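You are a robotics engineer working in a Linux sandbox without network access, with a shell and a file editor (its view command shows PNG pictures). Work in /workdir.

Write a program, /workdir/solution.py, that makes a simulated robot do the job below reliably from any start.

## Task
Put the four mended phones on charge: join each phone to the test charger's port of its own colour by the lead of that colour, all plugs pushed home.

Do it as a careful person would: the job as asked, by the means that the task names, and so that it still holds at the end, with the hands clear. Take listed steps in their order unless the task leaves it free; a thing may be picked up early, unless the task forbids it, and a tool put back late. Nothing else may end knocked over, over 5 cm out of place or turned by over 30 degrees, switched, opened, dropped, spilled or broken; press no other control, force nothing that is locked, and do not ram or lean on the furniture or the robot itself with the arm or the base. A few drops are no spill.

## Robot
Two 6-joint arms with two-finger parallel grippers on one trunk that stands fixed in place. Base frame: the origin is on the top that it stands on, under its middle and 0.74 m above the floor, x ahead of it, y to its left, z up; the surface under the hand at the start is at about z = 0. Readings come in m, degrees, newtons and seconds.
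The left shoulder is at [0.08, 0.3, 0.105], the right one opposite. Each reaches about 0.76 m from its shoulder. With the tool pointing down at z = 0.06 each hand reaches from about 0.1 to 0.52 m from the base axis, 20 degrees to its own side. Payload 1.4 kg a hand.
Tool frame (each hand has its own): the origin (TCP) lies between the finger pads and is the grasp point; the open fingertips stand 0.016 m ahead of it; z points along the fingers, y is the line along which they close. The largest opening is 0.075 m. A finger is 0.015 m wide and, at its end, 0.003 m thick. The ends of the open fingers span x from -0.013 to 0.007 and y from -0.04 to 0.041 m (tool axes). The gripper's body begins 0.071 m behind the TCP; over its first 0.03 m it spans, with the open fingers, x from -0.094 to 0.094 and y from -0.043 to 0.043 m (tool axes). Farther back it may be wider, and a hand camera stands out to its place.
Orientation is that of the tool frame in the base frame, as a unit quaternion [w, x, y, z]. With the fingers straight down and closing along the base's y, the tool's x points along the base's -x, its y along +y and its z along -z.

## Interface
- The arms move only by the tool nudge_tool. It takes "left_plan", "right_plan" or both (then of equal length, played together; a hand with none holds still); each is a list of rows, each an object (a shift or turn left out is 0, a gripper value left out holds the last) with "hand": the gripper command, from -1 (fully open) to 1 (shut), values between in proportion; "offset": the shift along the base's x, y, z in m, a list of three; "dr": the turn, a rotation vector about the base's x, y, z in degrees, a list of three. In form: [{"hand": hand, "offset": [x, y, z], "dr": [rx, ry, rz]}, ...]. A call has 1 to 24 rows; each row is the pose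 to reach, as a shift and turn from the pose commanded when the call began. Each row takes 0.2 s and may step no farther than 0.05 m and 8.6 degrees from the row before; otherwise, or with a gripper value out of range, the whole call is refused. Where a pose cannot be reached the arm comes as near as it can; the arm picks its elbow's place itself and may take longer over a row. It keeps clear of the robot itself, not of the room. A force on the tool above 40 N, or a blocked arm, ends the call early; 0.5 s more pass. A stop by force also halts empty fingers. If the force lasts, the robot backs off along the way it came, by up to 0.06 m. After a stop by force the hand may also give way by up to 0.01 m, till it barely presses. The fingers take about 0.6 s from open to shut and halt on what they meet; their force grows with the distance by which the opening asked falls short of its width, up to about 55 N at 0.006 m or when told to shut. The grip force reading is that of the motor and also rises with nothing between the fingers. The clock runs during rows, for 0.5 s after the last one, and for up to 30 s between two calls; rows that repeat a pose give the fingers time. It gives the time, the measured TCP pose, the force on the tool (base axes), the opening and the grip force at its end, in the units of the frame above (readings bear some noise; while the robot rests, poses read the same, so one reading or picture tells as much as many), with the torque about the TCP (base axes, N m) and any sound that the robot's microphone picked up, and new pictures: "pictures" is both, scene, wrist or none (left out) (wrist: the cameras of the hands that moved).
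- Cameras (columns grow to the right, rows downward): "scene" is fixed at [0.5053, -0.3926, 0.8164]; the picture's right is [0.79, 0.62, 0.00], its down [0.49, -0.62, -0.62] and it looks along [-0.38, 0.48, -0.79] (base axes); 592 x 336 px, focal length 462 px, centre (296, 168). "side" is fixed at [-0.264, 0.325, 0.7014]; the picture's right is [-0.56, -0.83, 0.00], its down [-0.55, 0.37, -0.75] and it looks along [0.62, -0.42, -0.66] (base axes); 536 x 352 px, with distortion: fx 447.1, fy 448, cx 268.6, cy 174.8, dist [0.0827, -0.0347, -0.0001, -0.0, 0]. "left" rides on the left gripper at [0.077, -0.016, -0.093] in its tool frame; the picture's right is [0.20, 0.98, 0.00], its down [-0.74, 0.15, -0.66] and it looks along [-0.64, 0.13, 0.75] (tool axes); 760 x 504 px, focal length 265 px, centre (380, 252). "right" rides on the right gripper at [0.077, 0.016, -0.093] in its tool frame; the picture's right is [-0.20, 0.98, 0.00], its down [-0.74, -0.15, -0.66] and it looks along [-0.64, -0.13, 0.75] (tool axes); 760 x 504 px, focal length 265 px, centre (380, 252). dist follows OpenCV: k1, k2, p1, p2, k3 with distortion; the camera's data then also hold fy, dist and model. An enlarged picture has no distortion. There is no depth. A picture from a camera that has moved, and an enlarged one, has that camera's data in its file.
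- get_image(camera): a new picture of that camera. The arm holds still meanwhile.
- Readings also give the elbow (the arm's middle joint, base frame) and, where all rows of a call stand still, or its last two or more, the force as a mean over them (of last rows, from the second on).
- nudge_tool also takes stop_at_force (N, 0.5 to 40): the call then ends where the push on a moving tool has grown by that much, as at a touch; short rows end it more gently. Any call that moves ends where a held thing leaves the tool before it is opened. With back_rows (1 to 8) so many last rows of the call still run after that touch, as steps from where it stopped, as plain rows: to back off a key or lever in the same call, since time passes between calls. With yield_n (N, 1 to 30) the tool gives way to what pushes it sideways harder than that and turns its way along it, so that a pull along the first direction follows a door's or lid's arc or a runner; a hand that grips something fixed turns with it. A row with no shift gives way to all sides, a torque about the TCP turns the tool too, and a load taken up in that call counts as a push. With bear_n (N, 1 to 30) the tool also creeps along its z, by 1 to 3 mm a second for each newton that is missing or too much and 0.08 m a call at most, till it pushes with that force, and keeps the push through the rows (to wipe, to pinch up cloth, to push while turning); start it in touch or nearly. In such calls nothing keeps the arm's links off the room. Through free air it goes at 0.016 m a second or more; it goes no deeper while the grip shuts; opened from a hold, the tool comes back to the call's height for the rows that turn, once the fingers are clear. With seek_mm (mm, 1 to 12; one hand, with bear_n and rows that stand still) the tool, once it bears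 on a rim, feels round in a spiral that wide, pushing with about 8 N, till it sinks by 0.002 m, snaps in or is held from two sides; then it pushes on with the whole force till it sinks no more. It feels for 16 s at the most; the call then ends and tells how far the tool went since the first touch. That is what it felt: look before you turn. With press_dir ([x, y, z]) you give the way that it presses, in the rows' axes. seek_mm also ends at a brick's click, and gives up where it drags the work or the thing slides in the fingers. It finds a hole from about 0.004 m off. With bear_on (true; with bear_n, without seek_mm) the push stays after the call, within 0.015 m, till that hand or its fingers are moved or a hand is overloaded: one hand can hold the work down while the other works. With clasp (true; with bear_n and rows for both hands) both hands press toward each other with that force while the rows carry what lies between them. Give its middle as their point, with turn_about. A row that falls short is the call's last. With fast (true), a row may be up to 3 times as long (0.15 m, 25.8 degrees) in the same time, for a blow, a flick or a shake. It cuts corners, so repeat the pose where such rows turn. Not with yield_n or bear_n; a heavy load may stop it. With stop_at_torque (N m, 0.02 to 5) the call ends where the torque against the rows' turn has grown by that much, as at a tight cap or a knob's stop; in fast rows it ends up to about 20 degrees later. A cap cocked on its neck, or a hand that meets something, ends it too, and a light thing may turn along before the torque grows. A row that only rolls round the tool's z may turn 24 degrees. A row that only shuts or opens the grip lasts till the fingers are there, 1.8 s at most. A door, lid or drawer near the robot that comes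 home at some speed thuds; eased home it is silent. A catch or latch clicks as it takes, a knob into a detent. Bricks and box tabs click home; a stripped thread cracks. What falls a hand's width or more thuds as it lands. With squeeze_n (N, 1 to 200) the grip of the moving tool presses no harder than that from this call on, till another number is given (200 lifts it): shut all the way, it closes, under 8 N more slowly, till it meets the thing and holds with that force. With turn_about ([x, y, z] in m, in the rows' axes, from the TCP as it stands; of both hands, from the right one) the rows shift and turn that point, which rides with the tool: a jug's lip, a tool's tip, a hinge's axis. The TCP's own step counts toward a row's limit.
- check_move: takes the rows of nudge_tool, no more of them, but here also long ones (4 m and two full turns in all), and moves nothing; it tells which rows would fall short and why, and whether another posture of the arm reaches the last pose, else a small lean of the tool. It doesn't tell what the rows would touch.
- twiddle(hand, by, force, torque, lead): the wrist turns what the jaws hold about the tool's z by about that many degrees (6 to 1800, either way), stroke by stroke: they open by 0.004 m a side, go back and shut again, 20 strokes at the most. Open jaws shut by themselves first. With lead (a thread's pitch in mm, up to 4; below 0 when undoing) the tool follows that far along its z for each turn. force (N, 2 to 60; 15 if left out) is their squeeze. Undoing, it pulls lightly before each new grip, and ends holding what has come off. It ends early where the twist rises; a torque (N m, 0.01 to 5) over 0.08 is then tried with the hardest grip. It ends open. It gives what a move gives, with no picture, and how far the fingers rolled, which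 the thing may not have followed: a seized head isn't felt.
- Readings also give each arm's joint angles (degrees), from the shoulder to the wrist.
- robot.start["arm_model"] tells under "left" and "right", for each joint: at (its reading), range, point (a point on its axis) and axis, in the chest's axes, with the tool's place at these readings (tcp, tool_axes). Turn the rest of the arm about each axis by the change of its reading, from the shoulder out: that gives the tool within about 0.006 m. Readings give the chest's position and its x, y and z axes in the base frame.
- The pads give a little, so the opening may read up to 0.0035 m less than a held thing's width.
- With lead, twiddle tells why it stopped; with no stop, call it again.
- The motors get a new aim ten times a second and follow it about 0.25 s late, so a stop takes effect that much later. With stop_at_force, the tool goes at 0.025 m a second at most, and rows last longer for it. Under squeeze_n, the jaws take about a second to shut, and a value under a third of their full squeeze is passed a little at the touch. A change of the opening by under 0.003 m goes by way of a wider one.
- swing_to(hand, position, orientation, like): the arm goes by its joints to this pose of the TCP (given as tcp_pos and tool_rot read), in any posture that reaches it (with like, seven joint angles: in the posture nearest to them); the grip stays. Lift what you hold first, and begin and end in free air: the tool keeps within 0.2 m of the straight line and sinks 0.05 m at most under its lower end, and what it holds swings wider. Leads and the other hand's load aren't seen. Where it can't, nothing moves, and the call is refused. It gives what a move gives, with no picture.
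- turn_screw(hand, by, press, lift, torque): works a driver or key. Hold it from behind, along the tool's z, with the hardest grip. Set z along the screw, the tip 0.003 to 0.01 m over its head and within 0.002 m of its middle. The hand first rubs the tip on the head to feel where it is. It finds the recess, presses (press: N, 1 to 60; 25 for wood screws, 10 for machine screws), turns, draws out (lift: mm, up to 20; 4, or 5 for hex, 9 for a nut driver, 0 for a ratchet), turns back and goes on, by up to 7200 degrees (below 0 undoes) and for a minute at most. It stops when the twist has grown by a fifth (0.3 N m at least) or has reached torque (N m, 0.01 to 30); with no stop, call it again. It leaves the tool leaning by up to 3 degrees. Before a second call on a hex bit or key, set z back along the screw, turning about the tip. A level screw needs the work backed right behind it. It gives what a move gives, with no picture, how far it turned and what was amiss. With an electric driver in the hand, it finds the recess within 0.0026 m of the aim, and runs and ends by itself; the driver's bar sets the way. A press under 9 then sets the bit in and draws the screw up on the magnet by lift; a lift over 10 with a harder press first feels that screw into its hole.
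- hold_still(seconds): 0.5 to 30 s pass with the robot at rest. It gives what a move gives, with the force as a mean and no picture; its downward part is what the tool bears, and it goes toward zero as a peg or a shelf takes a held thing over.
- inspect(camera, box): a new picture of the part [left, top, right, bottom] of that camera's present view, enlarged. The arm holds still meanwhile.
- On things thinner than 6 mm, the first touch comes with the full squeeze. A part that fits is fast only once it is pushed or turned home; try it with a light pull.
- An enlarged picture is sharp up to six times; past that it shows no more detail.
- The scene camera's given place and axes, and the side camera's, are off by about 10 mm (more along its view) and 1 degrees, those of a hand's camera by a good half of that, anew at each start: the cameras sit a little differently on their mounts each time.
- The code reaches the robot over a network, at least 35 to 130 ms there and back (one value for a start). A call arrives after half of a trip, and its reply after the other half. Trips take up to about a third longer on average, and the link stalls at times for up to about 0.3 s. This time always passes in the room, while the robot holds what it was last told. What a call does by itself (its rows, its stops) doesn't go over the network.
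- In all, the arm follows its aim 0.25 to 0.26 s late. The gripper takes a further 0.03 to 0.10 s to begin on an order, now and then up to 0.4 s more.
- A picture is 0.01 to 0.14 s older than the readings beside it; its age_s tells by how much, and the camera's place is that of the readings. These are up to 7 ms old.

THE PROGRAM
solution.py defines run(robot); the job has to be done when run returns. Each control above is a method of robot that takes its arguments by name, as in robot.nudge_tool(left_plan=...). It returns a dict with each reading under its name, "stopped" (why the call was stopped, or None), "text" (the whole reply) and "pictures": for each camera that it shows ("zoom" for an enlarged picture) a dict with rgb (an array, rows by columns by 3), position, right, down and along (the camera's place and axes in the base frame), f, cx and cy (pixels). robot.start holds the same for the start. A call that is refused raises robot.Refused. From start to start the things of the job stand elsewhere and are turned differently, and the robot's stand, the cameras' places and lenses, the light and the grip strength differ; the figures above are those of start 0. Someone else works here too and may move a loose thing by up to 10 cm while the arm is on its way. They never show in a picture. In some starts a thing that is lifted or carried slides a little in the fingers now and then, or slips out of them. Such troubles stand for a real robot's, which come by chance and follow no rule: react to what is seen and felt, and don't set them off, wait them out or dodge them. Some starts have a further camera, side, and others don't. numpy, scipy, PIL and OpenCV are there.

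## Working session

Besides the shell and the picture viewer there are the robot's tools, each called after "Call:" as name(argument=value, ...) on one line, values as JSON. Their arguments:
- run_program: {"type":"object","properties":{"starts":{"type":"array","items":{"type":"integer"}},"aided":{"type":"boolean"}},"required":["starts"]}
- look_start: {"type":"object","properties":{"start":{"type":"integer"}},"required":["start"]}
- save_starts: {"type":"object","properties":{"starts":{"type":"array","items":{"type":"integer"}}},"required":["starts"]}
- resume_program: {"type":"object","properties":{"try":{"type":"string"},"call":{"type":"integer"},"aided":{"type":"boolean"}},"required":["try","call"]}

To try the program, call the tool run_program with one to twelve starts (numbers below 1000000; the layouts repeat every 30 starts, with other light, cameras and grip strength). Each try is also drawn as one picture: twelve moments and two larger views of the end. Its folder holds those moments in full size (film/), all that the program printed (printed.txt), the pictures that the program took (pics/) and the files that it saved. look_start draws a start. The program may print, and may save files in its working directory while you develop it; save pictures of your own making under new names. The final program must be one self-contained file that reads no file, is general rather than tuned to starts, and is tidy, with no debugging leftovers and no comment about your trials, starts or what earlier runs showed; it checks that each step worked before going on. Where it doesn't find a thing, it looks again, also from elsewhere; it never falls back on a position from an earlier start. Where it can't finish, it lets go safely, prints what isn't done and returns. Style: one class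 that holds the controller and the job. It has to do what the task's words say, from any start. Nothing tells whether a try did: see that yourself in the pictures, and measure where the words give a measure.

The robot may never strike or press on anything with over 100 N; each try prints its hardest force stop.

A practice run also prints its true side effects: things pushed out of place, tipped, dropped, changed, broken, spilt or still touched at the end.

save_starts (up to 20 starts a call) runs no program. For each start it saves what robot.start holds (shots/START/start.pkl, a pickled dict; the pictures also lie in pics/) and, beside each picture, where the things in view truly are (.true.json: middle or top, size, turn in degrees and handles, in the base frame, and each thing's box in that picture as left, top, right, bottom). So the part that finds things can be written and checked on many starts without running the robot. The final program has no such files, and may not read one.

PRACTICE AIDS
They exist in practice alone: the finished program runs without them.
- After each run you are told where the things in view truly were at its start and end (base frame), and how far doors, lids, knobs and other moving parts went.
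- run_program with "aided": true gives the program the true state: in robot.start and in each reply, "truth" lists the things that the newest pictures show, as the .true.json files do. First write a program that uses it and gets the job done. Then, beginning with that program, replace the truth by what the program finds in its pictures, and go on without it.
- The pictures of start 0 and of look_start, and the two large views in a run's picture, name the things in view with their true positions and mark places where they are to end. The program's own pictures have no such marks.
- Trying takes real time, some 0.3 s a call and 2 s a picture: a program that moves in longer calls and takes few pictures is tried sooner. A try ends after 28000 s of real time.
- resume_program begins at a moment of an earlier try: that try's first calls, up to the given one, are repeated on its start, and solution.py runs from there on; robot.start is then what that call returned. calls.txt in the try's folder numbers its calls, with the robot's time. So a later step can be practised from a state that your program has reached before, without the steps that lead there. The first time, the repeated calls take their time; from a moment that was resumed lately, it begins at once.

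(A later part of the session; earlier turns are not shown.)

```bash
cd /workdir && cat src/d_job.py
```

```text
    # ------------------------------------------------------------ finding the plugs

    def fixtures(self, pic):
        """Mask of the charger, the phones and the plugs that sit in them."""
        mask = np.zeros(pic["rgb"].shape[:2], np.uint8)
        for name, port in self.ports.items():
            boxes = [([0.075, 0, 0.002], [0.080, 0.042, 0.014]) if name[1] == "narrow"
                     else ([0.04, 0, 0.003], [0.044, 0.022, 0.020])]
            if name in self.done:
                boxes.append(([-0.014, 0, 0], [0.018, 0.013, 0.007]))
            for centre, half in boxes:
                corners = apply(inv(pic["pose"]) @ port, centre + CORNERS * half)
                if (corners[:, 2] > 0.01).all():
                    cv2.fillConvexPoly(mask, cv2.convexHull(project(pic, corners).astype(np.int32)), 1)
        return mask > 0

    def spot_plugs(self, pic):
        """Note the cables and the loose plugs that a picture shows."""
        camera, hidden = inv(pic["pose"]), self.fixtures(pic)
        seen, masks = table_view(pic, hidden | (broad(finger_mask(pic), 13) > 0))
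        inner = cv2.erode(seen.astype(np.uint8), np.ones((21, 21), np.uint8))
        self.crossings = [crossing for crossing in self.crossings if not inner[cells_of(crossing[2])]]
        self.crossings += find_crossings(masks)
        self.note("   crossings", [(u, l, (p * 1e3).round().tolist()) for u, l, p in self.crossings])
        turns = [camera[:3, :3] @ rot([0, 0, yaw]) for yaw in np.radians(np.arange(0, 360, 9))]
        for colour, mask in masks.items():
            points = TABLE[::2, ::2, :2][mask[::2, ::2] > 0]
            self.cables[colour] = np.vstack([self.cables[colour][~seen[cells_of(self.cables[colour])]], points])
            kinds = [kind for kind in KINDS if (colour, kind) not in self.done]
            cover = hidden | other_colours(pic, colour)
            matches = [match_plug(pic, colour, apply(camera, place), turns, kinds, hidden=cover)
                       for place in (thick_patches(mask) if kinds else [])]
            found = {}
            for score, kind, pose in sorted(matches, key=lambda match: -match[0]):
                pose = pic["pose"] @ pose
                if score > 0.62 and kind not in found and all(gap(pose, other)[0] > 0.018 for other in found.values()):
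                    found[kind] = pose
                    self.note_plug((colour, kind), pose, score - 0.5 * gap(pose, pic["pose"])[0])

    def note_plug(self, name, pose, score):
        """Keep the best sighting of a plug since the last move; of two names for one thing the better one wins."""
        partner = partner_of(name)
        twin = partner in self.plugs and gap(self.plugs[partner], pose)[0] < 0.012
        self.note("   sees", name, round(score, 2), fmt(pose))
        if score > max(self.scores.get(name, 0), twin * self.scores.get(partner, 0)):
            self.plugs[name] = level([*pose[:2, 3], BODY[name[1]][2] / 2], heading(pose))
            self.scores[name] = score
            if twin:
                self.forget(partner)

    def forget(self, name):
        self.plugs.pop(name, None)
        self.scores.pop(name, None)

    def overlook(self, hand, x, y, least_tilt=0):
        """Look down on the table round a place; with the fingers leaning back the view reaches nearer to the trunk."""
        side = self.arms[hand]["side"]
        place = [np.clip(x, 0.20, self.row[0, 3] - 0.06), side * np.clip(side * y, -0.03, 0.30)]
        for tilt, height in product(range(least_tilt, 21, 10), (0.10, 0.085)):
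            pose = frame([*place, height], hand_axes(0, tilt))
            if self.can_reach(hand, pose):
                with suppress(Trouble):
                    self.travel(hand, pose, grip=-1)
                    return self.spot_plugs(self.look(hand))

    def looker(self, y):
        """The hand to look at a place with: the one at work, if it gets there."""
        active = [hand for hand, arm in self.arms.items() if not arm["parked"] and arm["side"] * y > -0.08]
        return active[0] if active else HANDS[int(y < 0)]

    def look_for(self, name, hand=None):
        """Look at a plug's last place, and forget the plug if it is not there."""
        x, y = self.plugs[name][:2, 3]
        self.overlook(hand or self.looker(y), x - 0.01, y)
        if name not in self.scores:
            self.forget(name)

    def trace(self, colour):
        """Look at the bend of a lead, for other leads that lie on it."""
        self.traced.add(colour)
        shape = self.shape(colour)
        x, y = shape[len(shape) // 2]
        self.overlook(self.looker(y), x + 0.07, y, least_tilt=-20)

    def find_missing(self):
        """Look all over the table for plugs whose place is not known."""
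        middle = self.middle()
        for back, y in ((0.10, -0.20), (0.10, -0.06), (0.10, 0.08), (0.10, 0.22), (0.19, 0.22), (0.19, 0.08),
                        (0.19, -0.06), (0.19, -0.20), (0.10, -0.32), (0.06, -0.13), (0.06, 0.0), (0.06, 0.15),
                        (0.10, 0.34)):
            if self.searched or len(self.plugs) + len(self.done) == len(self.ports):
                return
            self.overlook(self.looker(middle[1, 3] + y), middle[0, 3] - back, middle[1, 3] + y)
        self.searched = True

    def check_ports(self):
        """Look at all ports again; those that turn out empty are no longer counted as done."""
        for hand in HANDS:
            for across in (0.02, 0.17):
                self.view_row(hand, 0.05, across, 0.09, 0, 25)

    # ------------------------------------------------------------ handling a plug

    def measure_plug(self, hand, name, plug, zoom, slack, touching=False):
        """A close look at a plug that lies near this pose; gives its pose.

        With the fingertips touching the table, they tell how far off the plug is, unless its outline speaks against it.
        """
        colour, kind = name
        pic = self.look_at(hand, plug[:3, 3], zoom)
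        guess, cover = inv(pic["pose"]) @ plug, other_colours(pic, colour)

        def fit(seed, depth=0.003, roll=3, nod=1, weight=1.0):
            found = fit_plug(pic, colour, kind, seed, [0.005, 0.005, depth, roll, nod, 8], hidden=cover)
            return (found["share"] * weight, found["pose"]) if found else (0.0, seed)

        turns = [guess[:3, :3] @ rot([0, 0, yaw]) for yaw in np.radians(np.arange(-16, 17, 4))]
        score, _, pose = match_plug(pic, colour, guess[:3, 3], turns, [kind], slack, cover)
        fits = [fit(pose)]
        if fits[0][0] < 0.6:
            fits += [fit(guess), fit(pose, 0.005, 20, 8, 0.8)]
        share, pose = max(fits, key=lambda item: item[0])
        if touching:
            camera, middle = pic["pose"][2, 3], apply(self.tool(hand), TIP)[2] + BODY[kind][2] / 2
            down = frame(pose[:3, 3] * (camera - middle) / (camera - (pic["pose"] @ pose)[2, 3]), pose[:3, :3])
            fits.append(fit(down, 0.0002, weight=1.15))
        share, pose = max(fits, key=lambda item: item[0])
        self.note("  close", round(score, 2), (round(share, 2), fmt(pic["pose"] @ pose)), *[f"{f[0]:.2f}" for f in fits])
        if share < 0.25 or score + share < 0.85:
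            raise Trouble("the plug is not where it was")
        self.check_fork(pic, name, pic["pose"] @ pose)
        return unrolled(pic["pose"] @ pose)

    def check_fork(self, pic, name, plug):
        """Make sure that no lead that is plugged in passes where the fingers close round a thing at this pose."""
        grid = np.array(list(product(np.arange(-0.035, 0.005, 0.002), np.arange(-0.016, 0.017, 0.002), [0])))
        pixels = project(pic, apply(inv(pic["pose"]) @ plug, grid))
        pixels = pixels[in_picture(pic, pixels)]
        for colour in set(self.seated()) - {name[0]}:
            count = (sample(colour_map(pic, colour), pixels) > 0.6).sum()
            self.note("  fork", colour, count)
            if count > 6:
                self.snags[name] += 1
                raise Trouble("another lead is between the fingers")

    def sink(self, hand, place):
        """How far below the table to aim, so that the fingertips just bear on it."""
        reach = np.linalg.norm(place[:2, 3] - self.arms[hand]["chain"]["points"][0, :2])
        return np.interp(reach, [0.2, 0.32], [0.0015, 0.004])

    def lower(self, hand, pose, sink):
        self.go(hand, frame([0, 0, 0.012]) @ pose, frame([0, 0, -sink]) @ pose, step=0.004, learn=False)

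    def pick(self, hand, name, tilt):
        """Grip a plug across its body, with the fingertips on the table, and lift it."""
        arm, kind, plug = self.arms[hand], name[1], self.plugs[name]
        grip = grip_pose(kind, tilt)
        sink = self.sink(hand, plug)
        self.travel(hand, frame([0, 0, 0.03]) @ plug @ grip, grip=1 - 2 * (BODY[kind][1] + 0.013) / FULL_OPENING)
        plug = self.measure_plug(hand, name, plug, 3.5, 0.018)
        for attempt in range(3):
            if not self.can_reach(hand, raised(plug @ grip, CARRY_HEIGHT)):
                plug = level(plug[:3, 3], heading(plug))
            self.lower(hand, plug @ grip, sink)
            plug = self.measure_plug(hand, name, plug, 4.5, 0.008, touching=True)
            off = apply(inv(plug) @ self.tool(hand), TIP) - apply(grip, TIP)
            self.note("  down", off * 1e3, fmt(inv(plug @ grip) @ self.tool(hand)))
            if abs(off[0]) < 0.003 and abs(off[1]) < 0.004 and off[2] < 0.0025:
                break
            if off[2] > 0.007 or attempt == 2:
                raise Trouble("the fingers do not get round the plug")
            sink += min(sink, 0.003) * (off[2] > 0.0025)
        held = inv(self.tool(hand)) @ plug
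        held = frame(held[:3, 3] * [1, 0, 1], rot([0, np.arctan2(held[0, 2], held[0, 0]), 0]))
        self.held = {"hand": hand, "name": name, "pose": held}
        self.disturb(name[0])
        with suppress(Trouble):
            self.send(hand, [arm["aim"]] * 3, grip=1)
        self.note("  shut", self.reading.get(hand + "_mean force"))
        self.check_grip()
        self.withdraw(hand, CARRY_HEIGHT)
        self.snags[name] = 0

    def disturb(self, colour):
        """Forget how the cable of a lead lay."""
        self.cables[colour] = np.zeros((0, 2))
        self.crossings = [crossing for crossing in self.crossings if colour not in crossing[:2]]
        self.searched = False

    def check_grip(self):
        width = self.reading[self.held["hand"] + "_grip_width"]
        self.note("  width", width)
        if not -0.0032 < width - BODY[self.held["name"][1]][1] < 0.0008:
            raise Trouble("the plug is not in the fingers as it should be")

    def nose(self):
        """Pose of the tip of the held plug."""
        return self.tool(self.held["hand"]) @ self.held["pose"] @ nose_of(self.held["name"][1])

    def tool_for(self, pose, offset=(0, 0, 0)):
        """The tool's pose that puts the held plug's tip at an offset from a pose."""
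        return pose @ frame(offset) @ inv(self.held["pose"] @ nose_of(self.held["name"][1]))

    def track_held(self, pic):
        """Follow a small slip of the plug in the fingers, as far as it shows across the line of sight."""
        mount = self.arms[pic["hand"]]["mount"]
        guess = inv(mount) @ self.held["pose"]
        fit = fit_plug(pic, *self.held["name"], guess, [0.002, 0.0001, 0.001, 0.1, 3, 0.1], ends_only=True)
        slip = fit and fit["pose"][:3, 3] - guess[:3, 3]
        slip = fit and slip - (slip @ unit(guess[:3, 3])) * unit(guess[:3, 3])
        self.note("  held", fit and (round(fit["share"], 2), round(np.linalg.norm(slip) * 1e3, 1), fmt(inv(guess) @ fit["pose"])))
        if fit and fit["share"] > 0.1:
            if np.linalg.norm(slip) > 0.0035:
                raise Trouble("the plug has slipped in the fingers")
            self.held["pose"] = mount @ frame(slip) @ guess

    def carry(self, *poses):
        """Take the held plug over the other leads; the poses are the tool's."""
        hand = self.held["hand"]
        stops, arches = [self.tool(hand), *poses], [self.span(colour) for colour in self.seated() if self.is_crossed(colour)]
        over = [stops[0]] + [between(a, b, share) for a, b in zip(stops, stops[1:]) for share in (0.25, 0.5, 0.75, 1)]
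        for k, pose in enumerate(over):
            room = min([outside(pose, arch) for arch in arches], default=1.0)
            over[k] = raised(pose, np.interp(room, [0.04, 0.07], [TRAVEL_HEIGHT, CARRY_HEIGHT]))
        self.go(hand, *over, poses[-1], step=0.018, turn=4.0)
        self.check_grip()

    def let_go(self):
        """Open the fingers a little and draw them up."""
        hand, (_, kind) = self.held["hand"], self.held["name"]
        self.held = None
        self.open_to(hand, BODY[kind][1] + 0.010)
        self.withdraw(hand)

    def put_down(self, place, shove=np.zeros(3)):
        """Lay the held plug on the table at a pose; going beyond that first shoves the rest of the lead along."""
        hand, name = self.held["hand"], self.held["name"]
        pose = frame([0, 0, BODY[name[1]][2] / 2 - place[2, 3]]) @ place @ inv(self.held["pose"])
        beyond = [raised(frame(shove * [share, 1, 0]) @ pose, CARRY_HEIGHT) for share in (1, 0.5, 0)]
        self.carry(*[via for via in beyond if self.can_reach(hand, via)][:1], frame([0, 0, 0.015]) @ pose)
        with suppress(Trouble):
            self.go(hand, pose, step=0.005, learn=False)
        self.plugs[name] = place
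        self.let_go()

    def tug(self, name):
        """Drag a plug that cannot be picked up into the open, by its own cable."""
        hold, goal, hand, tilt = self.plan_tug(name)
        grip, plug = grip_pose("wide", tilt), self.plugs[name]
        self.note("MOVE", hand + "T", name, fmt(plug), "->", fmt(goal @ inv(hold) @ plug), fmt(hold), tilt)
        self.travel(hand, frame([0, 0, 0.03]) @ hold @ grip, grip=1 - 2 * 0.022 / FULL_OPENING)
        self.lower(hand, hold @ grip, self.sink(hand, hold))
        pic = self.look_at(hand, hold[:3, 3], 3.5)
        self.check_fork(pic, name, hold @ frame([0.008, 0, 0]))
        across = apply(inv(self.arms[hand]["mount"]), TIP + np.linspace([0, -0.009, -0.002], [0, 0.009, -0.002], 19))
        if sample(colour_map(pic, name[0]), project(pic, across)).max() < 0.5:
            raise Trouble("the cable is not between the fingers")
        self.disturb(name[0])
        try:
            self.send(hand, [self.arms[hand]["aim"]] * 3, grip=1)
            self.note("  width", self.reading[hand + "_grip_width"])
            if self.reading[hand + "_grip_width"] > 0.004:
                raise Trouble("the fingers hold more than the cable")
            self.go(hand, *[frame([0, 0, 0.006]) @ pose @ grip for pose in (hold, goal)], step=0.008, turn=4.0, learn=False)
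            self.plugs[name] = goal @ inv(hold) @ plug
        finally:
            self.open_to(hand, 0.016)
        self.withdraw(hand)

    # ------------------------------------------------------------ plugging in

    def view_port(self, first):
        """With the plug beside its port, measure the port, beginning at the given view; gives its pose."""
        hand, name = self.held["hand"], self.held["name"]
        arm, port, seen = self.arms[hand], self.ports[name], []
        aside = arm["side"] * (BODY[name[1]][1] / 2 + 0.020)
        views = np.roll([[-0.030, aside, 0.016], [-0.028, aside * 1.3, 0.026], [-0.030, -aside * 1.4, 0.020]], -first, 0)
        for offset in views:
            if not self.can_reach(hand, self.tool_for(port, offset)):
                continue
            self.carry(self.tool_for(port, offset))
            pic = self.look_at(hand, port[:3, 3], 6)
            cover = body_outline(pic, inv(arm["mount"]) @ self.held["pose"], name[1], tip=True)
            found = match_port(pic, *name, inv(pic["pose"]) @ port, cover, 0.009)
            fit = found and fit_port(pic, *name, found[0], 0.006, reach=0.001)
            self.note("  port", found and round(found[1] * 1e3), fit and (round(fit["share"], 2), fmt(inv(port) @ pic["pose"] @ fit["pose"])))
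            if fit and fit["share"] > 0.65:
                place = (pic["pose"] @ fit["pose"])[:3, 3]
                seen.append((abs((place - port[:3, 3]) @ port[:3, 0] - 0.0034), frame(place, port[:3, :3])))
                if seen[-1][0] < 0.0065:
                    break
        if not seen:
            raise Trouble("the port cannot be seen")
        return min(seen, key=lambda view: view[0])[1]

    def sight(self, port, pic, reach):
        """Correct a port's place by what shows of it between the fingers, ahead of the held plug."""
        name = self.held["name"]
        cover = body_outline(pic, inv(self.arms[pic["hand"]]["mount"]) @ self.held["pose"], name[1], tip=True)
        found = match_port(pic, *name, inv(pic["pose"]) @ port, cover, reach)
        self.note("  sight", found and (round(found[1] * 1e3), fmt(inv(port) @ pic["pose"] @ found[0])))
        if found and found[1] > 0.009:
            port = pic["pose"] @ found[0]
        self.note("    nose", fmt(inv(port) @ self.nose()))
        return port

    def line_up(self, port, offset):
        """Bring the plug's tip on to the line of sight through its port.

        An error in depth does no harm along that line. Gives the port's corrected pose and the line's direction.
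        """
        hand = self.held["hand"]
        way = port[:3, :3].T @ (self.nose()[:3, 3] - self.camera(hand)[:3, 3])
        way /= way[0]
        gate = offset - 0.005 * way
        height = max(0.0, (inv(port) @ self.nose())[2, 3] - 0.002)
        self.go(hand, self.tool_for(port, [-0.026, 0, height]), self.tool_for(port, [-0.024, gate[1], 0]),
                self.tool_for(port, [-0.018, gate[1], 0]), step=0.003)
        pic = self.look_at(hand, apply(self.nose(), [-0.008, 0, 0]), 6)
        self.track_held(pic)
        port = self.sight(port, pic, 0.004)
        self.go(hand, self.tool_for(port, [-0.012, gate[1], 0.0005]), step=0.0015)
        port = self.sight(port, self.look_at(hand, apply(self.nose(), [-0.008, 0, 0]), 6), 0.002)
        for attempt in range(4):
            self.go(hand, self.tool_for(port, gate - 0.007 * way), self.tool_for(port, gate), step=0.0015)
            miss = (inv(port) @ self.nose())[:3, 3] - gate
            self.note("    gate", fmt(inv(port) @ self.nose()))
            if np.linalg.norm(miss - miss[0] * way) < 0.0008 + 0.0002 * attempt:
                break
        return port, way

    def push_home(self, port, offset, way):
        """Lead the tip on to the port, then bear on it. Tells whether the plug snapped in."""
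        hand, kind = self.held["hand"], self.held["name"][1]
        arm = self.arms[hand]
        touch = offset + 0.004 * way
        self.go(hand, self.tool_for(port, touch), step=0.001, learn=False)
        self.note("  touch", fmt(inv(port) @ self.nose()))
        self.look_at(hand, apply(self.nose(), [-0.008, 0, 0]), 6)
        path = self.plan(hand, [self.tool_for(port, [SHELL[kind] + 0.002, *touch[1:]])], least=10)
        if path is None:
            raise Trouble(f"the {hand} arm cannot reach")
        pose, jac = forward(arm["chain"], path[-1], True)
        lever = pose[:3, :3] @ (self.held["pose"] @ nose_of(kind))[:3, 3]
        give = jac.T @ np.r_[port[:3, 0], np.cross(lever, port[:3, 0])] / STIFFNESS
        force = 13.0
        with suppress(Trouble):
            self.follow(hand, path, learn=False, loads=np.outer(np.linspace(0, 1, len(path)) ** 1.5 * force, give))
            self.note("  press", force, fmt(inv(port) @ self.nose()), [l for l in self.reading["text"].split("\n") if "heard" in l])
            if "snap" not in self.reading["text"] and (inv(port) @ self.nose())[0, 3] < 0.018:
                force += 4
                self.send(hand, [arm["aim"] + give * more for more in (1.5, 3, 4, 4)])
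                self.note("  press", force, fmt(inv(port) @ self.nose()), [l for l in self.reading["text"].split("\n") if "heard" in l])
        snapped = "snap" in self.reading["text"]
        rest = arm["q"] - np.linalg.solve(jac, np.r_[0.00012 * force * port[:3, 0], 0, 0, 0]) + arm["edges"].mean(0)
        self.send(hand, [arm["aim"] + (rest - arm["aim"]) * share for share in (0.3, 0.6, 0.85, 1)])
        self.note("  rest", fmt(inv(port) @ self.nose()))
        return snapped

    def insert(self):
        """Put the held plug into its port and let go of it."""
        hand, name = self.held["hand"], self.held["name"]
        port = None
        for attempt, (y, z) in enumerate(((0.4, 1.7), (1.3, 1.9), (0.3, 0.3), (-0.8, 1.7), (0.6, 3.2))):
            if port is None:
                port = self.view_port(attempt and 1 + attempt // 2)
            offset = np.array([0, y * self.arms[hand]["side"], z]) / 1000
            port, way = self.line_up(port, offset)
            home = self.push_home(port, offset, way)
            self.note("TRY", hand, name, (y, z), home)
            if home:
                self.done.add(name)
                self.forget(name)
                self.let_go()
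                return
            ahead = (inv(port) @ self.nose())[0, 3]
            self.go(hand, frame(-(0.012 + max(ahead - 0.004, 0)) * port[:3, 0]) @ self.tool(hand), step=0.002, learn=False)
            self.check_grip()
            if attempt == 2 or abs(ahead - 0.002) > 0.006:
                port = None
        raise Trouble("the plug does not go in")
```

```bash
cd /workdir && cat src/e_plan.py
```

```text
    # ------------------------------------------------------------ choosing the next move

    def seat(self, name):
        """Pose of a plug that is pushed home."""
        return self.ports[name] @ frame([-BODY[name[1]][0] / 2, 0, 0])

    def takers(self, plug, tilt):
        """The hands that can grip a plug at this pose with their fingers leaning so."""
        key = tilt, plug.round(3).tobytes()
        if key not in self.reach:
            grip = plug @ grip_pose("wide", tilt)
            clear = tilt == TILT or self.depth(plug) > 0.045 - tilt / 1000
            self.reach[key] = [hand for hand in HANDS
                               if clear and self.can_reach(hand, grip, raised(grip, TRAVEL_HEIGHT))]
        return self.reach[key]

    def grip_for(self, name, plug, place=None):
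        """The hand and the tilt to take a plug from this pose to a place, or else into its port; None if there is none."""
        tilts = [TILT] if place is None else [TILT, TILT / 2, 0]
        place = frame([0.015, 0, 0]) @ self.seat(name) if place is None else place
        for tilt in tilts:
            hands = [hand for hand in self.takers(plug, tilt) if hand in self.takers(place, tilt)]
            if hands:
                return max(hands, key=lambda hand: self.arms[hand]["side"] * (plug[1, 3] + 2 * place[1, 3])), tilt
        return None

    def side_of(self, name):
        """Whether a plug lay to the left (1) or right (-1) of its partner at first; its cable is untwisted so."""
        wide, narrow = (self.plugs.get((name[0], kind)) for kind in KINDS)
        if name[0] not in self.sides and wide is not None and narrow is not None:
            self.sides[name[0]] = np.sign(apply(inv(wide), narrow[:3, 3])[1])
        return self.sides.get(name[0], 0) * (1 if name[1] == "narrow" else -1)

    def depth(self, plug):
        """How far a plug lies from the row of ports."""
        return -apply(inv(self.row), plug[:3, 3])[0]

    def span(self, colour):
        """Plan view of a lead once it is plugged in."""
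        if colour not in self.spans:
            self.spans[colour] = lead_shape(*(self.seat((colour, kind)) for kind in KINDS))
        return self.spans[colour]

    def is_opposite(self, colour, other):
        """Whether a lead's narrow plug lay on the side that faces away from the phone of the given other colour."""
        across = self.ports[other, "narrow"][1, 3] - self.ports[colour, "wide"][1, 3]
        return self.side_of((colour, "narrow")) * across < 0

    def is_crossed(self, colour):
        """Whether a lead's narrow plug has to be carried over its own cable, which then sweeps the table."""
        return self.is_opposite(colour, colour)

    def overlaps(self, upper, lower):
        """The places where one lead lies on another."""
        return [place for *pair, place in self.crossings if pair == [upper, lower]]

    def headroom(self, colour, name, plug):
        """How far a lead, once plugged in, stays from a plug at this pose, and from where its partner tows it."""
        poses = [plug]
        if name[1] == "narrow" and partner_of(name) not in self.done:
            poses.append(towed(plug, self.seat(partner_of(name)), self.side_of(name)))
        return min(outside(pose, self.span(colour)) for pose in poses) + 1.0 * (self.depth(plug) > SIDING - 0.02)

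    def seated(self):
        return [colour for colour in COLOURS if all((colour, kind) in self.done for kind in KINDS)]

    def loose(self):
        return [colour for colour in COLOURS if self.ends(colour)]

    def ends(self, colour):
        """The loose plugs of a lead, as far as they are found: {name: pose}."""
        return {name: self.plugs[name] for name in product([colour], KINDS) if name in self.plugs}

    def shape(self, colour, ends=None):
        """Plan view of a loose lead, from its wide plug to its narrow one, as it lies or with its plugs elsewhere."""
        ends = ends or self.ends(colour)
        name = next(iter(ends))
        beside = ends[name] @ frame([0, -SPREAD * (self.side_of(name) or 1), 0])
        return lead_shape(*(self.seat(key) if key in self.done else ends.get(key, beside)
                            for key in product([colour], KINDS)))

    def way_to(self, name, place):
        """How much of a lead lies between one of its plugs and a place on it, from 0 to 1."""
        shape = self.shape(name[0])
        share = np.linalg.norm(shape - place, axis=1).argmin() / (len(shape) - 1)
        return share if name[1] == "wide" else 1 - share

    def crowds(self, colour, name):
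        """Whether a lead lies where the fingers have to come down for a plug, other than right beneath it."""
        plug = self.plugs[name]
        beneath = any(room_round(plug, place) < 0.015 for place in self.overlaps(name[0], colour))
        return colour != name[0] and not beneath and room_round(plug, self.cables[colour]) < BODY[name[1]][1] / 2 + 0.008

    def blocks(self, other, colour):
        """Whether another lead has to be laid aside before a lead is plugged in."""
        return bool(any(self.headroom(colour, *end) < 0.032 for end in self.ends(other).items())
                    or self.overlaps(other, colour) or self.crowds(other, next(iter(self.ends(colour)))))

    def lane(self, colour):
        """Plan view of a lead that is pushed straight back on to the siding."""
        back = SIDING - np.mean([self.depth(plug) for plug in self.ends(colour).values()])
        return self.shape(colour) - [max(back, 0.0), 0]

    def bother(self, colour):
        """How hard it is to lay a lead aside."""
        others, lane = [other for other in self.loose() if other != colour], self.lane(colour)
        return (1.0 + 1.5 * any(self.overlaps(other, colour) for other in others)
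                + 1.5 * any(cdist(lane, self.shape(other)).min() < 0.01 for other in others)
                + 1.0 * (not self.takers(level([*lane[0], 0.004], 0), TILT)))

    def lead_order(self):
        """The order of the loose leads that needs the fewest and the easiest moves out of the way."""
        colours = self.loose()
        bother = {colour: self.bother(colour) for colour in colours}
        blocking = [pair for pair in permutations(colours, 2) if self.blocks(*pair)]

        def cost(order):
            total = 0.0
            for k, colour in enumerate(order):
                total += bother[colour] * any((colour, other) in blocking for other in order[:k])
                total += 5.0 * self.is_crossed(colour) * sum(not self.is_opposite(colour, other) for other in order[:k])
                total += k * (20.0 * ((colour, "wide") in self.done) - 0.3 * self.setbacks[colour, "wide"])
            return total

        return min(permutations(colours), key=cost)

    def berths(self, colour):
        """The ways to lay the loose plugs of a lead side by side, facing the ports: each is {name: pose}."""
        middle, sides = self.middle(), {name: self.side_of(name) for name in self.ends(colour)}
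        return [{name: middle @ frame([-depth, (k + 2 * side) * SPREAD / 4, 0.004 - PORT_HEIGHT])
                 for name, side in sides.items()}
                for depth in (0.075, 0.11, 0.16, SIDING, SIDING + 0.02) for k in range(-14, 17)]

    def rate_berth(self, colour, berth, earlier, obstacles, is_next):
        """What speaks against a berth: the way there, the leads to be plugged in before it and those that lie about."""
        first, now, then = next(iter(berth)), self.shape(colour), self.shape(colour, berth)
        cost = (12.0 if is_next else 1.0) * (not self.grip_for(first, berth[first]))
        if partner_of(first) in self.done:
            cost += 12.0 * (gap(berth[first], self.seat(partner_of(first)))[0] > TETHER)
        for name, place in berth.items():
            way = place[:2, 3] - self.plugs[name][:2, 3]
            cost += np.abs(way) @ [2.0, 5.0] + 8.0 * (not self.grip_for(name, place, place))
            cost += sum(np.interp(self.headroom(other, name, place), [0.034, 0.036, 0.08], [weight, 0.8, 0])
                        for other, weight in earlier.items())
        for points, weight in obstacles:
            cost += np.interp(cdist(then, points).min(), [0.008, 0.04], [weight, 0])
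            cost += np.interp(cdist((now + then) / 2, points).min(), [0.004, 0.02], [weight / 3, 0])
        return cost

    def first_step(self, name, berth, others):
        """Where to take one plug on the way to a berth, without passing its partner; and what speaks against it.

        The partner slides along on the table, and must not catch on the others.
        """
        place, partner = berth[name], partner_of(name)
        if partner not in berth:
            return place, 0.0
        side, start = self.side_of(name), self.plugs[partner][:2, 3]
        cost = 4.0 * (cdist(np.linspace(start, berth[partner][:2, 3], 12), others).min(initial=1.0) < 0.01)
        short = 0.035 - side * (place[1, 3] - start[1])
        if short > 0 and side * (place[1, 3] - self.plugs[name][1, 3]) < 0:
            place = frame([0, side * short, 0]) @ place
            cost += 1.0 + 2.0 * (room_round(place, others) < 0.015)
        return place, cost

    def lay_aside(self, colour, order, aside):
        """The best move that takes a lead out of the way: (cost, name of the plug to carry, berth), or None."""
        ahead = order[:order.index(colour)]
        earlier = {other: 10.0 if other not in ahead[1:] else 3.0 for other in ahead + tuple(self.seated())}
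        obstacles = [(np.array([[0.03, 0.0]] + [arm["chain"]["points"][0, :2] for arm in self.arms.values()]), 0.7)]
        others = np.zeros((0, 2))
        for other in set(order) - {colour}:
            weight = 4.0 if other in ahead or self.overlaps(colour, other) else 2.0
            obstacles += [(np.vstack([self.shape(other), self.cables[other]]), weight)]
            others = np.vstack([others, obstacles[-1][0]])
            obstacles += [(self.lane(other), 1.5)] * (other in aside)
        handicaps = {name: min(self.setbacks[name], 3) + 5.0 * any(self.crowds(other, name) for other in COLOURS)
                     for name in self.ends(colour)}
        moves = []
        for berth in self.berths(colour):
            cost = self.rate_berth(colour, berth, earlier, obstacles, aside == order[:1])
            for name in berth:
                place, extra = self.first_step(name, berth, others)
                way = gap(place, self.plugs[name])[0]
                if way > 0.025 and self.grip_for(name, self.plugs[name], place):
                    moves.append((cost + extra + handicaps[name] - min(way, 0.1), name, {**berth, name: place}))
        return min(moves, key=lambda move: move[0], default=None)

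    def plan_tug(self, name):
        """Where to take a plug's cable and where to drag it to: (pose, pose, hand, tilt)."""
        plug, partner = self.plugs[name], partner_of(name)
        spans = [self.span(colour) for colour in self.seated()]
        others = np.vstack([points for colour, points in self.cables.items() if colour != name[0]] + spans
                           + [pose[:2, 3] for key, pose in self.plugs.items() if key != name])
        holds = [hold @ level([0, 0, 0], turn) for hold in cable_behind(plug, self.cables[name[0]])[1:]
                 for turn in (0, np.pi)]
        holds = [hold for hold in holds if self.grip_for(name, hold, hold)]
        if not holds:
            raise Trouble("the cable cannot be got at")
        hold = max(holds, key=lambda hold: min(room_round(hold, others), 0.03) - 0.1 * gap(hold, plug)[0])
        moves = []
        for x, y, share in product(np.arange(-0.09, 0.1, 0.03), np.arange(-0.09, 0.1, 0.03), (0, 0.4)):
            goal = level(hold[:3, 3] + [x, y, 0], heading(hold) - share * heading(plug))
            then, grip = goal @ inv(hold) @ plug, self.grip_for(name, hold, goal)
            if grip and np.hypot(x, y) > 0.035 and self.depth(then) > 0.06:
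                cost = np.interp(room_round(then, others, np.arange(-0.04, 0.02, 0.01)), [0.015, 0.05], [6, 0])
                cost += 6.0 * any(outside(then, span) < 0 for span in spans) + 15 * np.hypot(x, y)
                cost += 2.0 * (not self.grip_for(name, then)) + 4.0 * (not self.grip_for(name, then, then))
                if partner in self.done:
                    slack = TETHER - gap(hold, plug)[0] / 2 - gap(goal, self.seat(partner))[0]
                    cost += 20.0 * (min(slack, TETHER - gap(then, self.seat(partner))[0]) < 0)
                moves.append((cost, (hold, goal, *grip)))
        if not moves:
            raise Trouble("there is no room to drag the plug to")
        return min(moves, key=lambda move: move[0])[1]

    def unhook(self, colours):
        """Where two leads each lie on the other: the move that undoes their front crossing, or None.

        The plug of the one that is on top there goes back over it, into the loop of the other.
        """
        choices = [(self.way_to(name, place) + min(self.way_to(key, place) for key in self.ends(lower)), name, lower)
                   for upper, lower in permutations(colours, 2) for place in self.overlaps(upper, lower)
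                   for name in self.ends(upper)]
        _, name, lower = min(choices)
        shape = self.shape(lower)
        place = level([*(shape[4] + shape[-5]) / 2, 0.004], heading(self.plugs[name]))
        return (name, {name: place}) if self.grip_for(name, self.plugs[name], place) else None

    def next_move(self):
        """The next move: (name of a plug, berth for its lead or None to plug it in)."""
        order = self.lead_order()
        name = next(iter(self.ends(order[0])))
        movable = [colour for colour in order if self.shifts[colour] < (9 if colour == name[0] else 5)]
        aside = [colour for colour in movable if colour != name[0] and self.blocks(colour, name[0])]
        if not aside and name[0] in movable and not self.grip_for(name, self.plugs[name]):
            aside = [name[0]]
        for upper in movable * 2:
            if upper not in aside and any(self.overlaps(upper, lower) for lower in aside):
                aside.append(upper)
        free = [colour for colour in aside if not any(self.overlaps(upper, colour) for upper in aside)]
        self.note("PLAN", order, aside, free)
        if aside and not free:
            move = self.unhook(aside)
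            if move:
                return move
        moves = [move for move in (self.lay_aside(colour, order, aside) for colour in free or aside) if move]
        self.note("  costs", [(round(move[0], 1), move[1]) for move in moves])
        return min(moves, key=lambda move: move[0])[1:] if moves else (name, None)

    # ------------------------------------------------------------ the job

    def make(self, name, berth):
        """Plug a plug in, or take it to its lead's berth; one that cannot be picked up is dragged into the open."""
        place, partner = berth and berth[name], partner_of(name)
        grip = self.grip_for(name, self.plugs[name], place)
        try:
            if not grip or self.snags[name] > 1:
                self.snags[name] = 0
                self.setbacks[name] += 1
                self.tug(name)
                return
            self.note("MOVE", grip and grip[0] + str(int(grip[1])), name, fmt(self.plugs[name]), "->", place is not None and fmt(place))
            self.snags[name] += 1
            self.pick(grip[0], name, grip[1])
            if berth:
                lag = berth[partner][:3, 3] - self.plugs[partner][:3, 3] if partner in berth else np.zeros(3)
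                shove = unit(lag) * GIVE * (np.linalg.norm(lag) > 0.025)
                self.put_down(place, shove * [1, shove[1] * self.side_of(name) > 0, 0])
                self.shifts[name[0]] += 1
            else:
                self.insert()
        except Trouble as trouble:
            self.note("TROUBLE", trouble)
            self.setbacks[name] += 1
            self.put_back()
        finally:
            self.scores.clear()
            self.traced.clear()

    def put_back(self):
        """Lay a held plug back where it was picked up, or just let go if it is no longer held properly."""
        with suppress(Trouble):
            if self.held:
                self.check_grip()
                self.put_down(self.plugs[self.held["name"]])
        with suppress(Trouble):
            if self.held:
                self.let_go()

    def choose(self):
        """The next move, once the plugs that it depends on have been seen afresh; None if no loose plug is found."""
        for _ in range(14):
            self.find_missing()
            if not self.plugs:
                return None
            name, berth = self.next_move()
            opening = name[1] == "wide" and not berth
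            stale = [key for key in (self.plugs if opening else self.ends(name[0])) if key not in self.scores]
            if stale:
                self.look_for(min(stale, key=lambda key: self.arms[self.looker(self.plugs[key][1, 3])]["parked"]))
            elif (opening or berth) and name[0] not in self.traced and len(self.loose()) > 1:
                self.trace(name[0])
            else:
                break
        return (name, berth) if name in self.plugs else None

    def work(self):
        """Look, choose a move and make it, till all plugs are in."""
        for _ in range(self.MOVES):
            if len(self.done) == len(self.ports):
                self.check_ports()
                if len(self.done) == len(self.ports):
                    return
            move = self.choose()
            if move is None or self.setbacks[move[0]] > 6:
                return
            self.make(*move)
            self.checkpoint()
            for name in (move[0], partner_of(move[0])):
                if name in self.plugs and name not in self.scores:
                    self.look_for(name)

    MOVES = 26

    def checkpoint(self):
        pass
```

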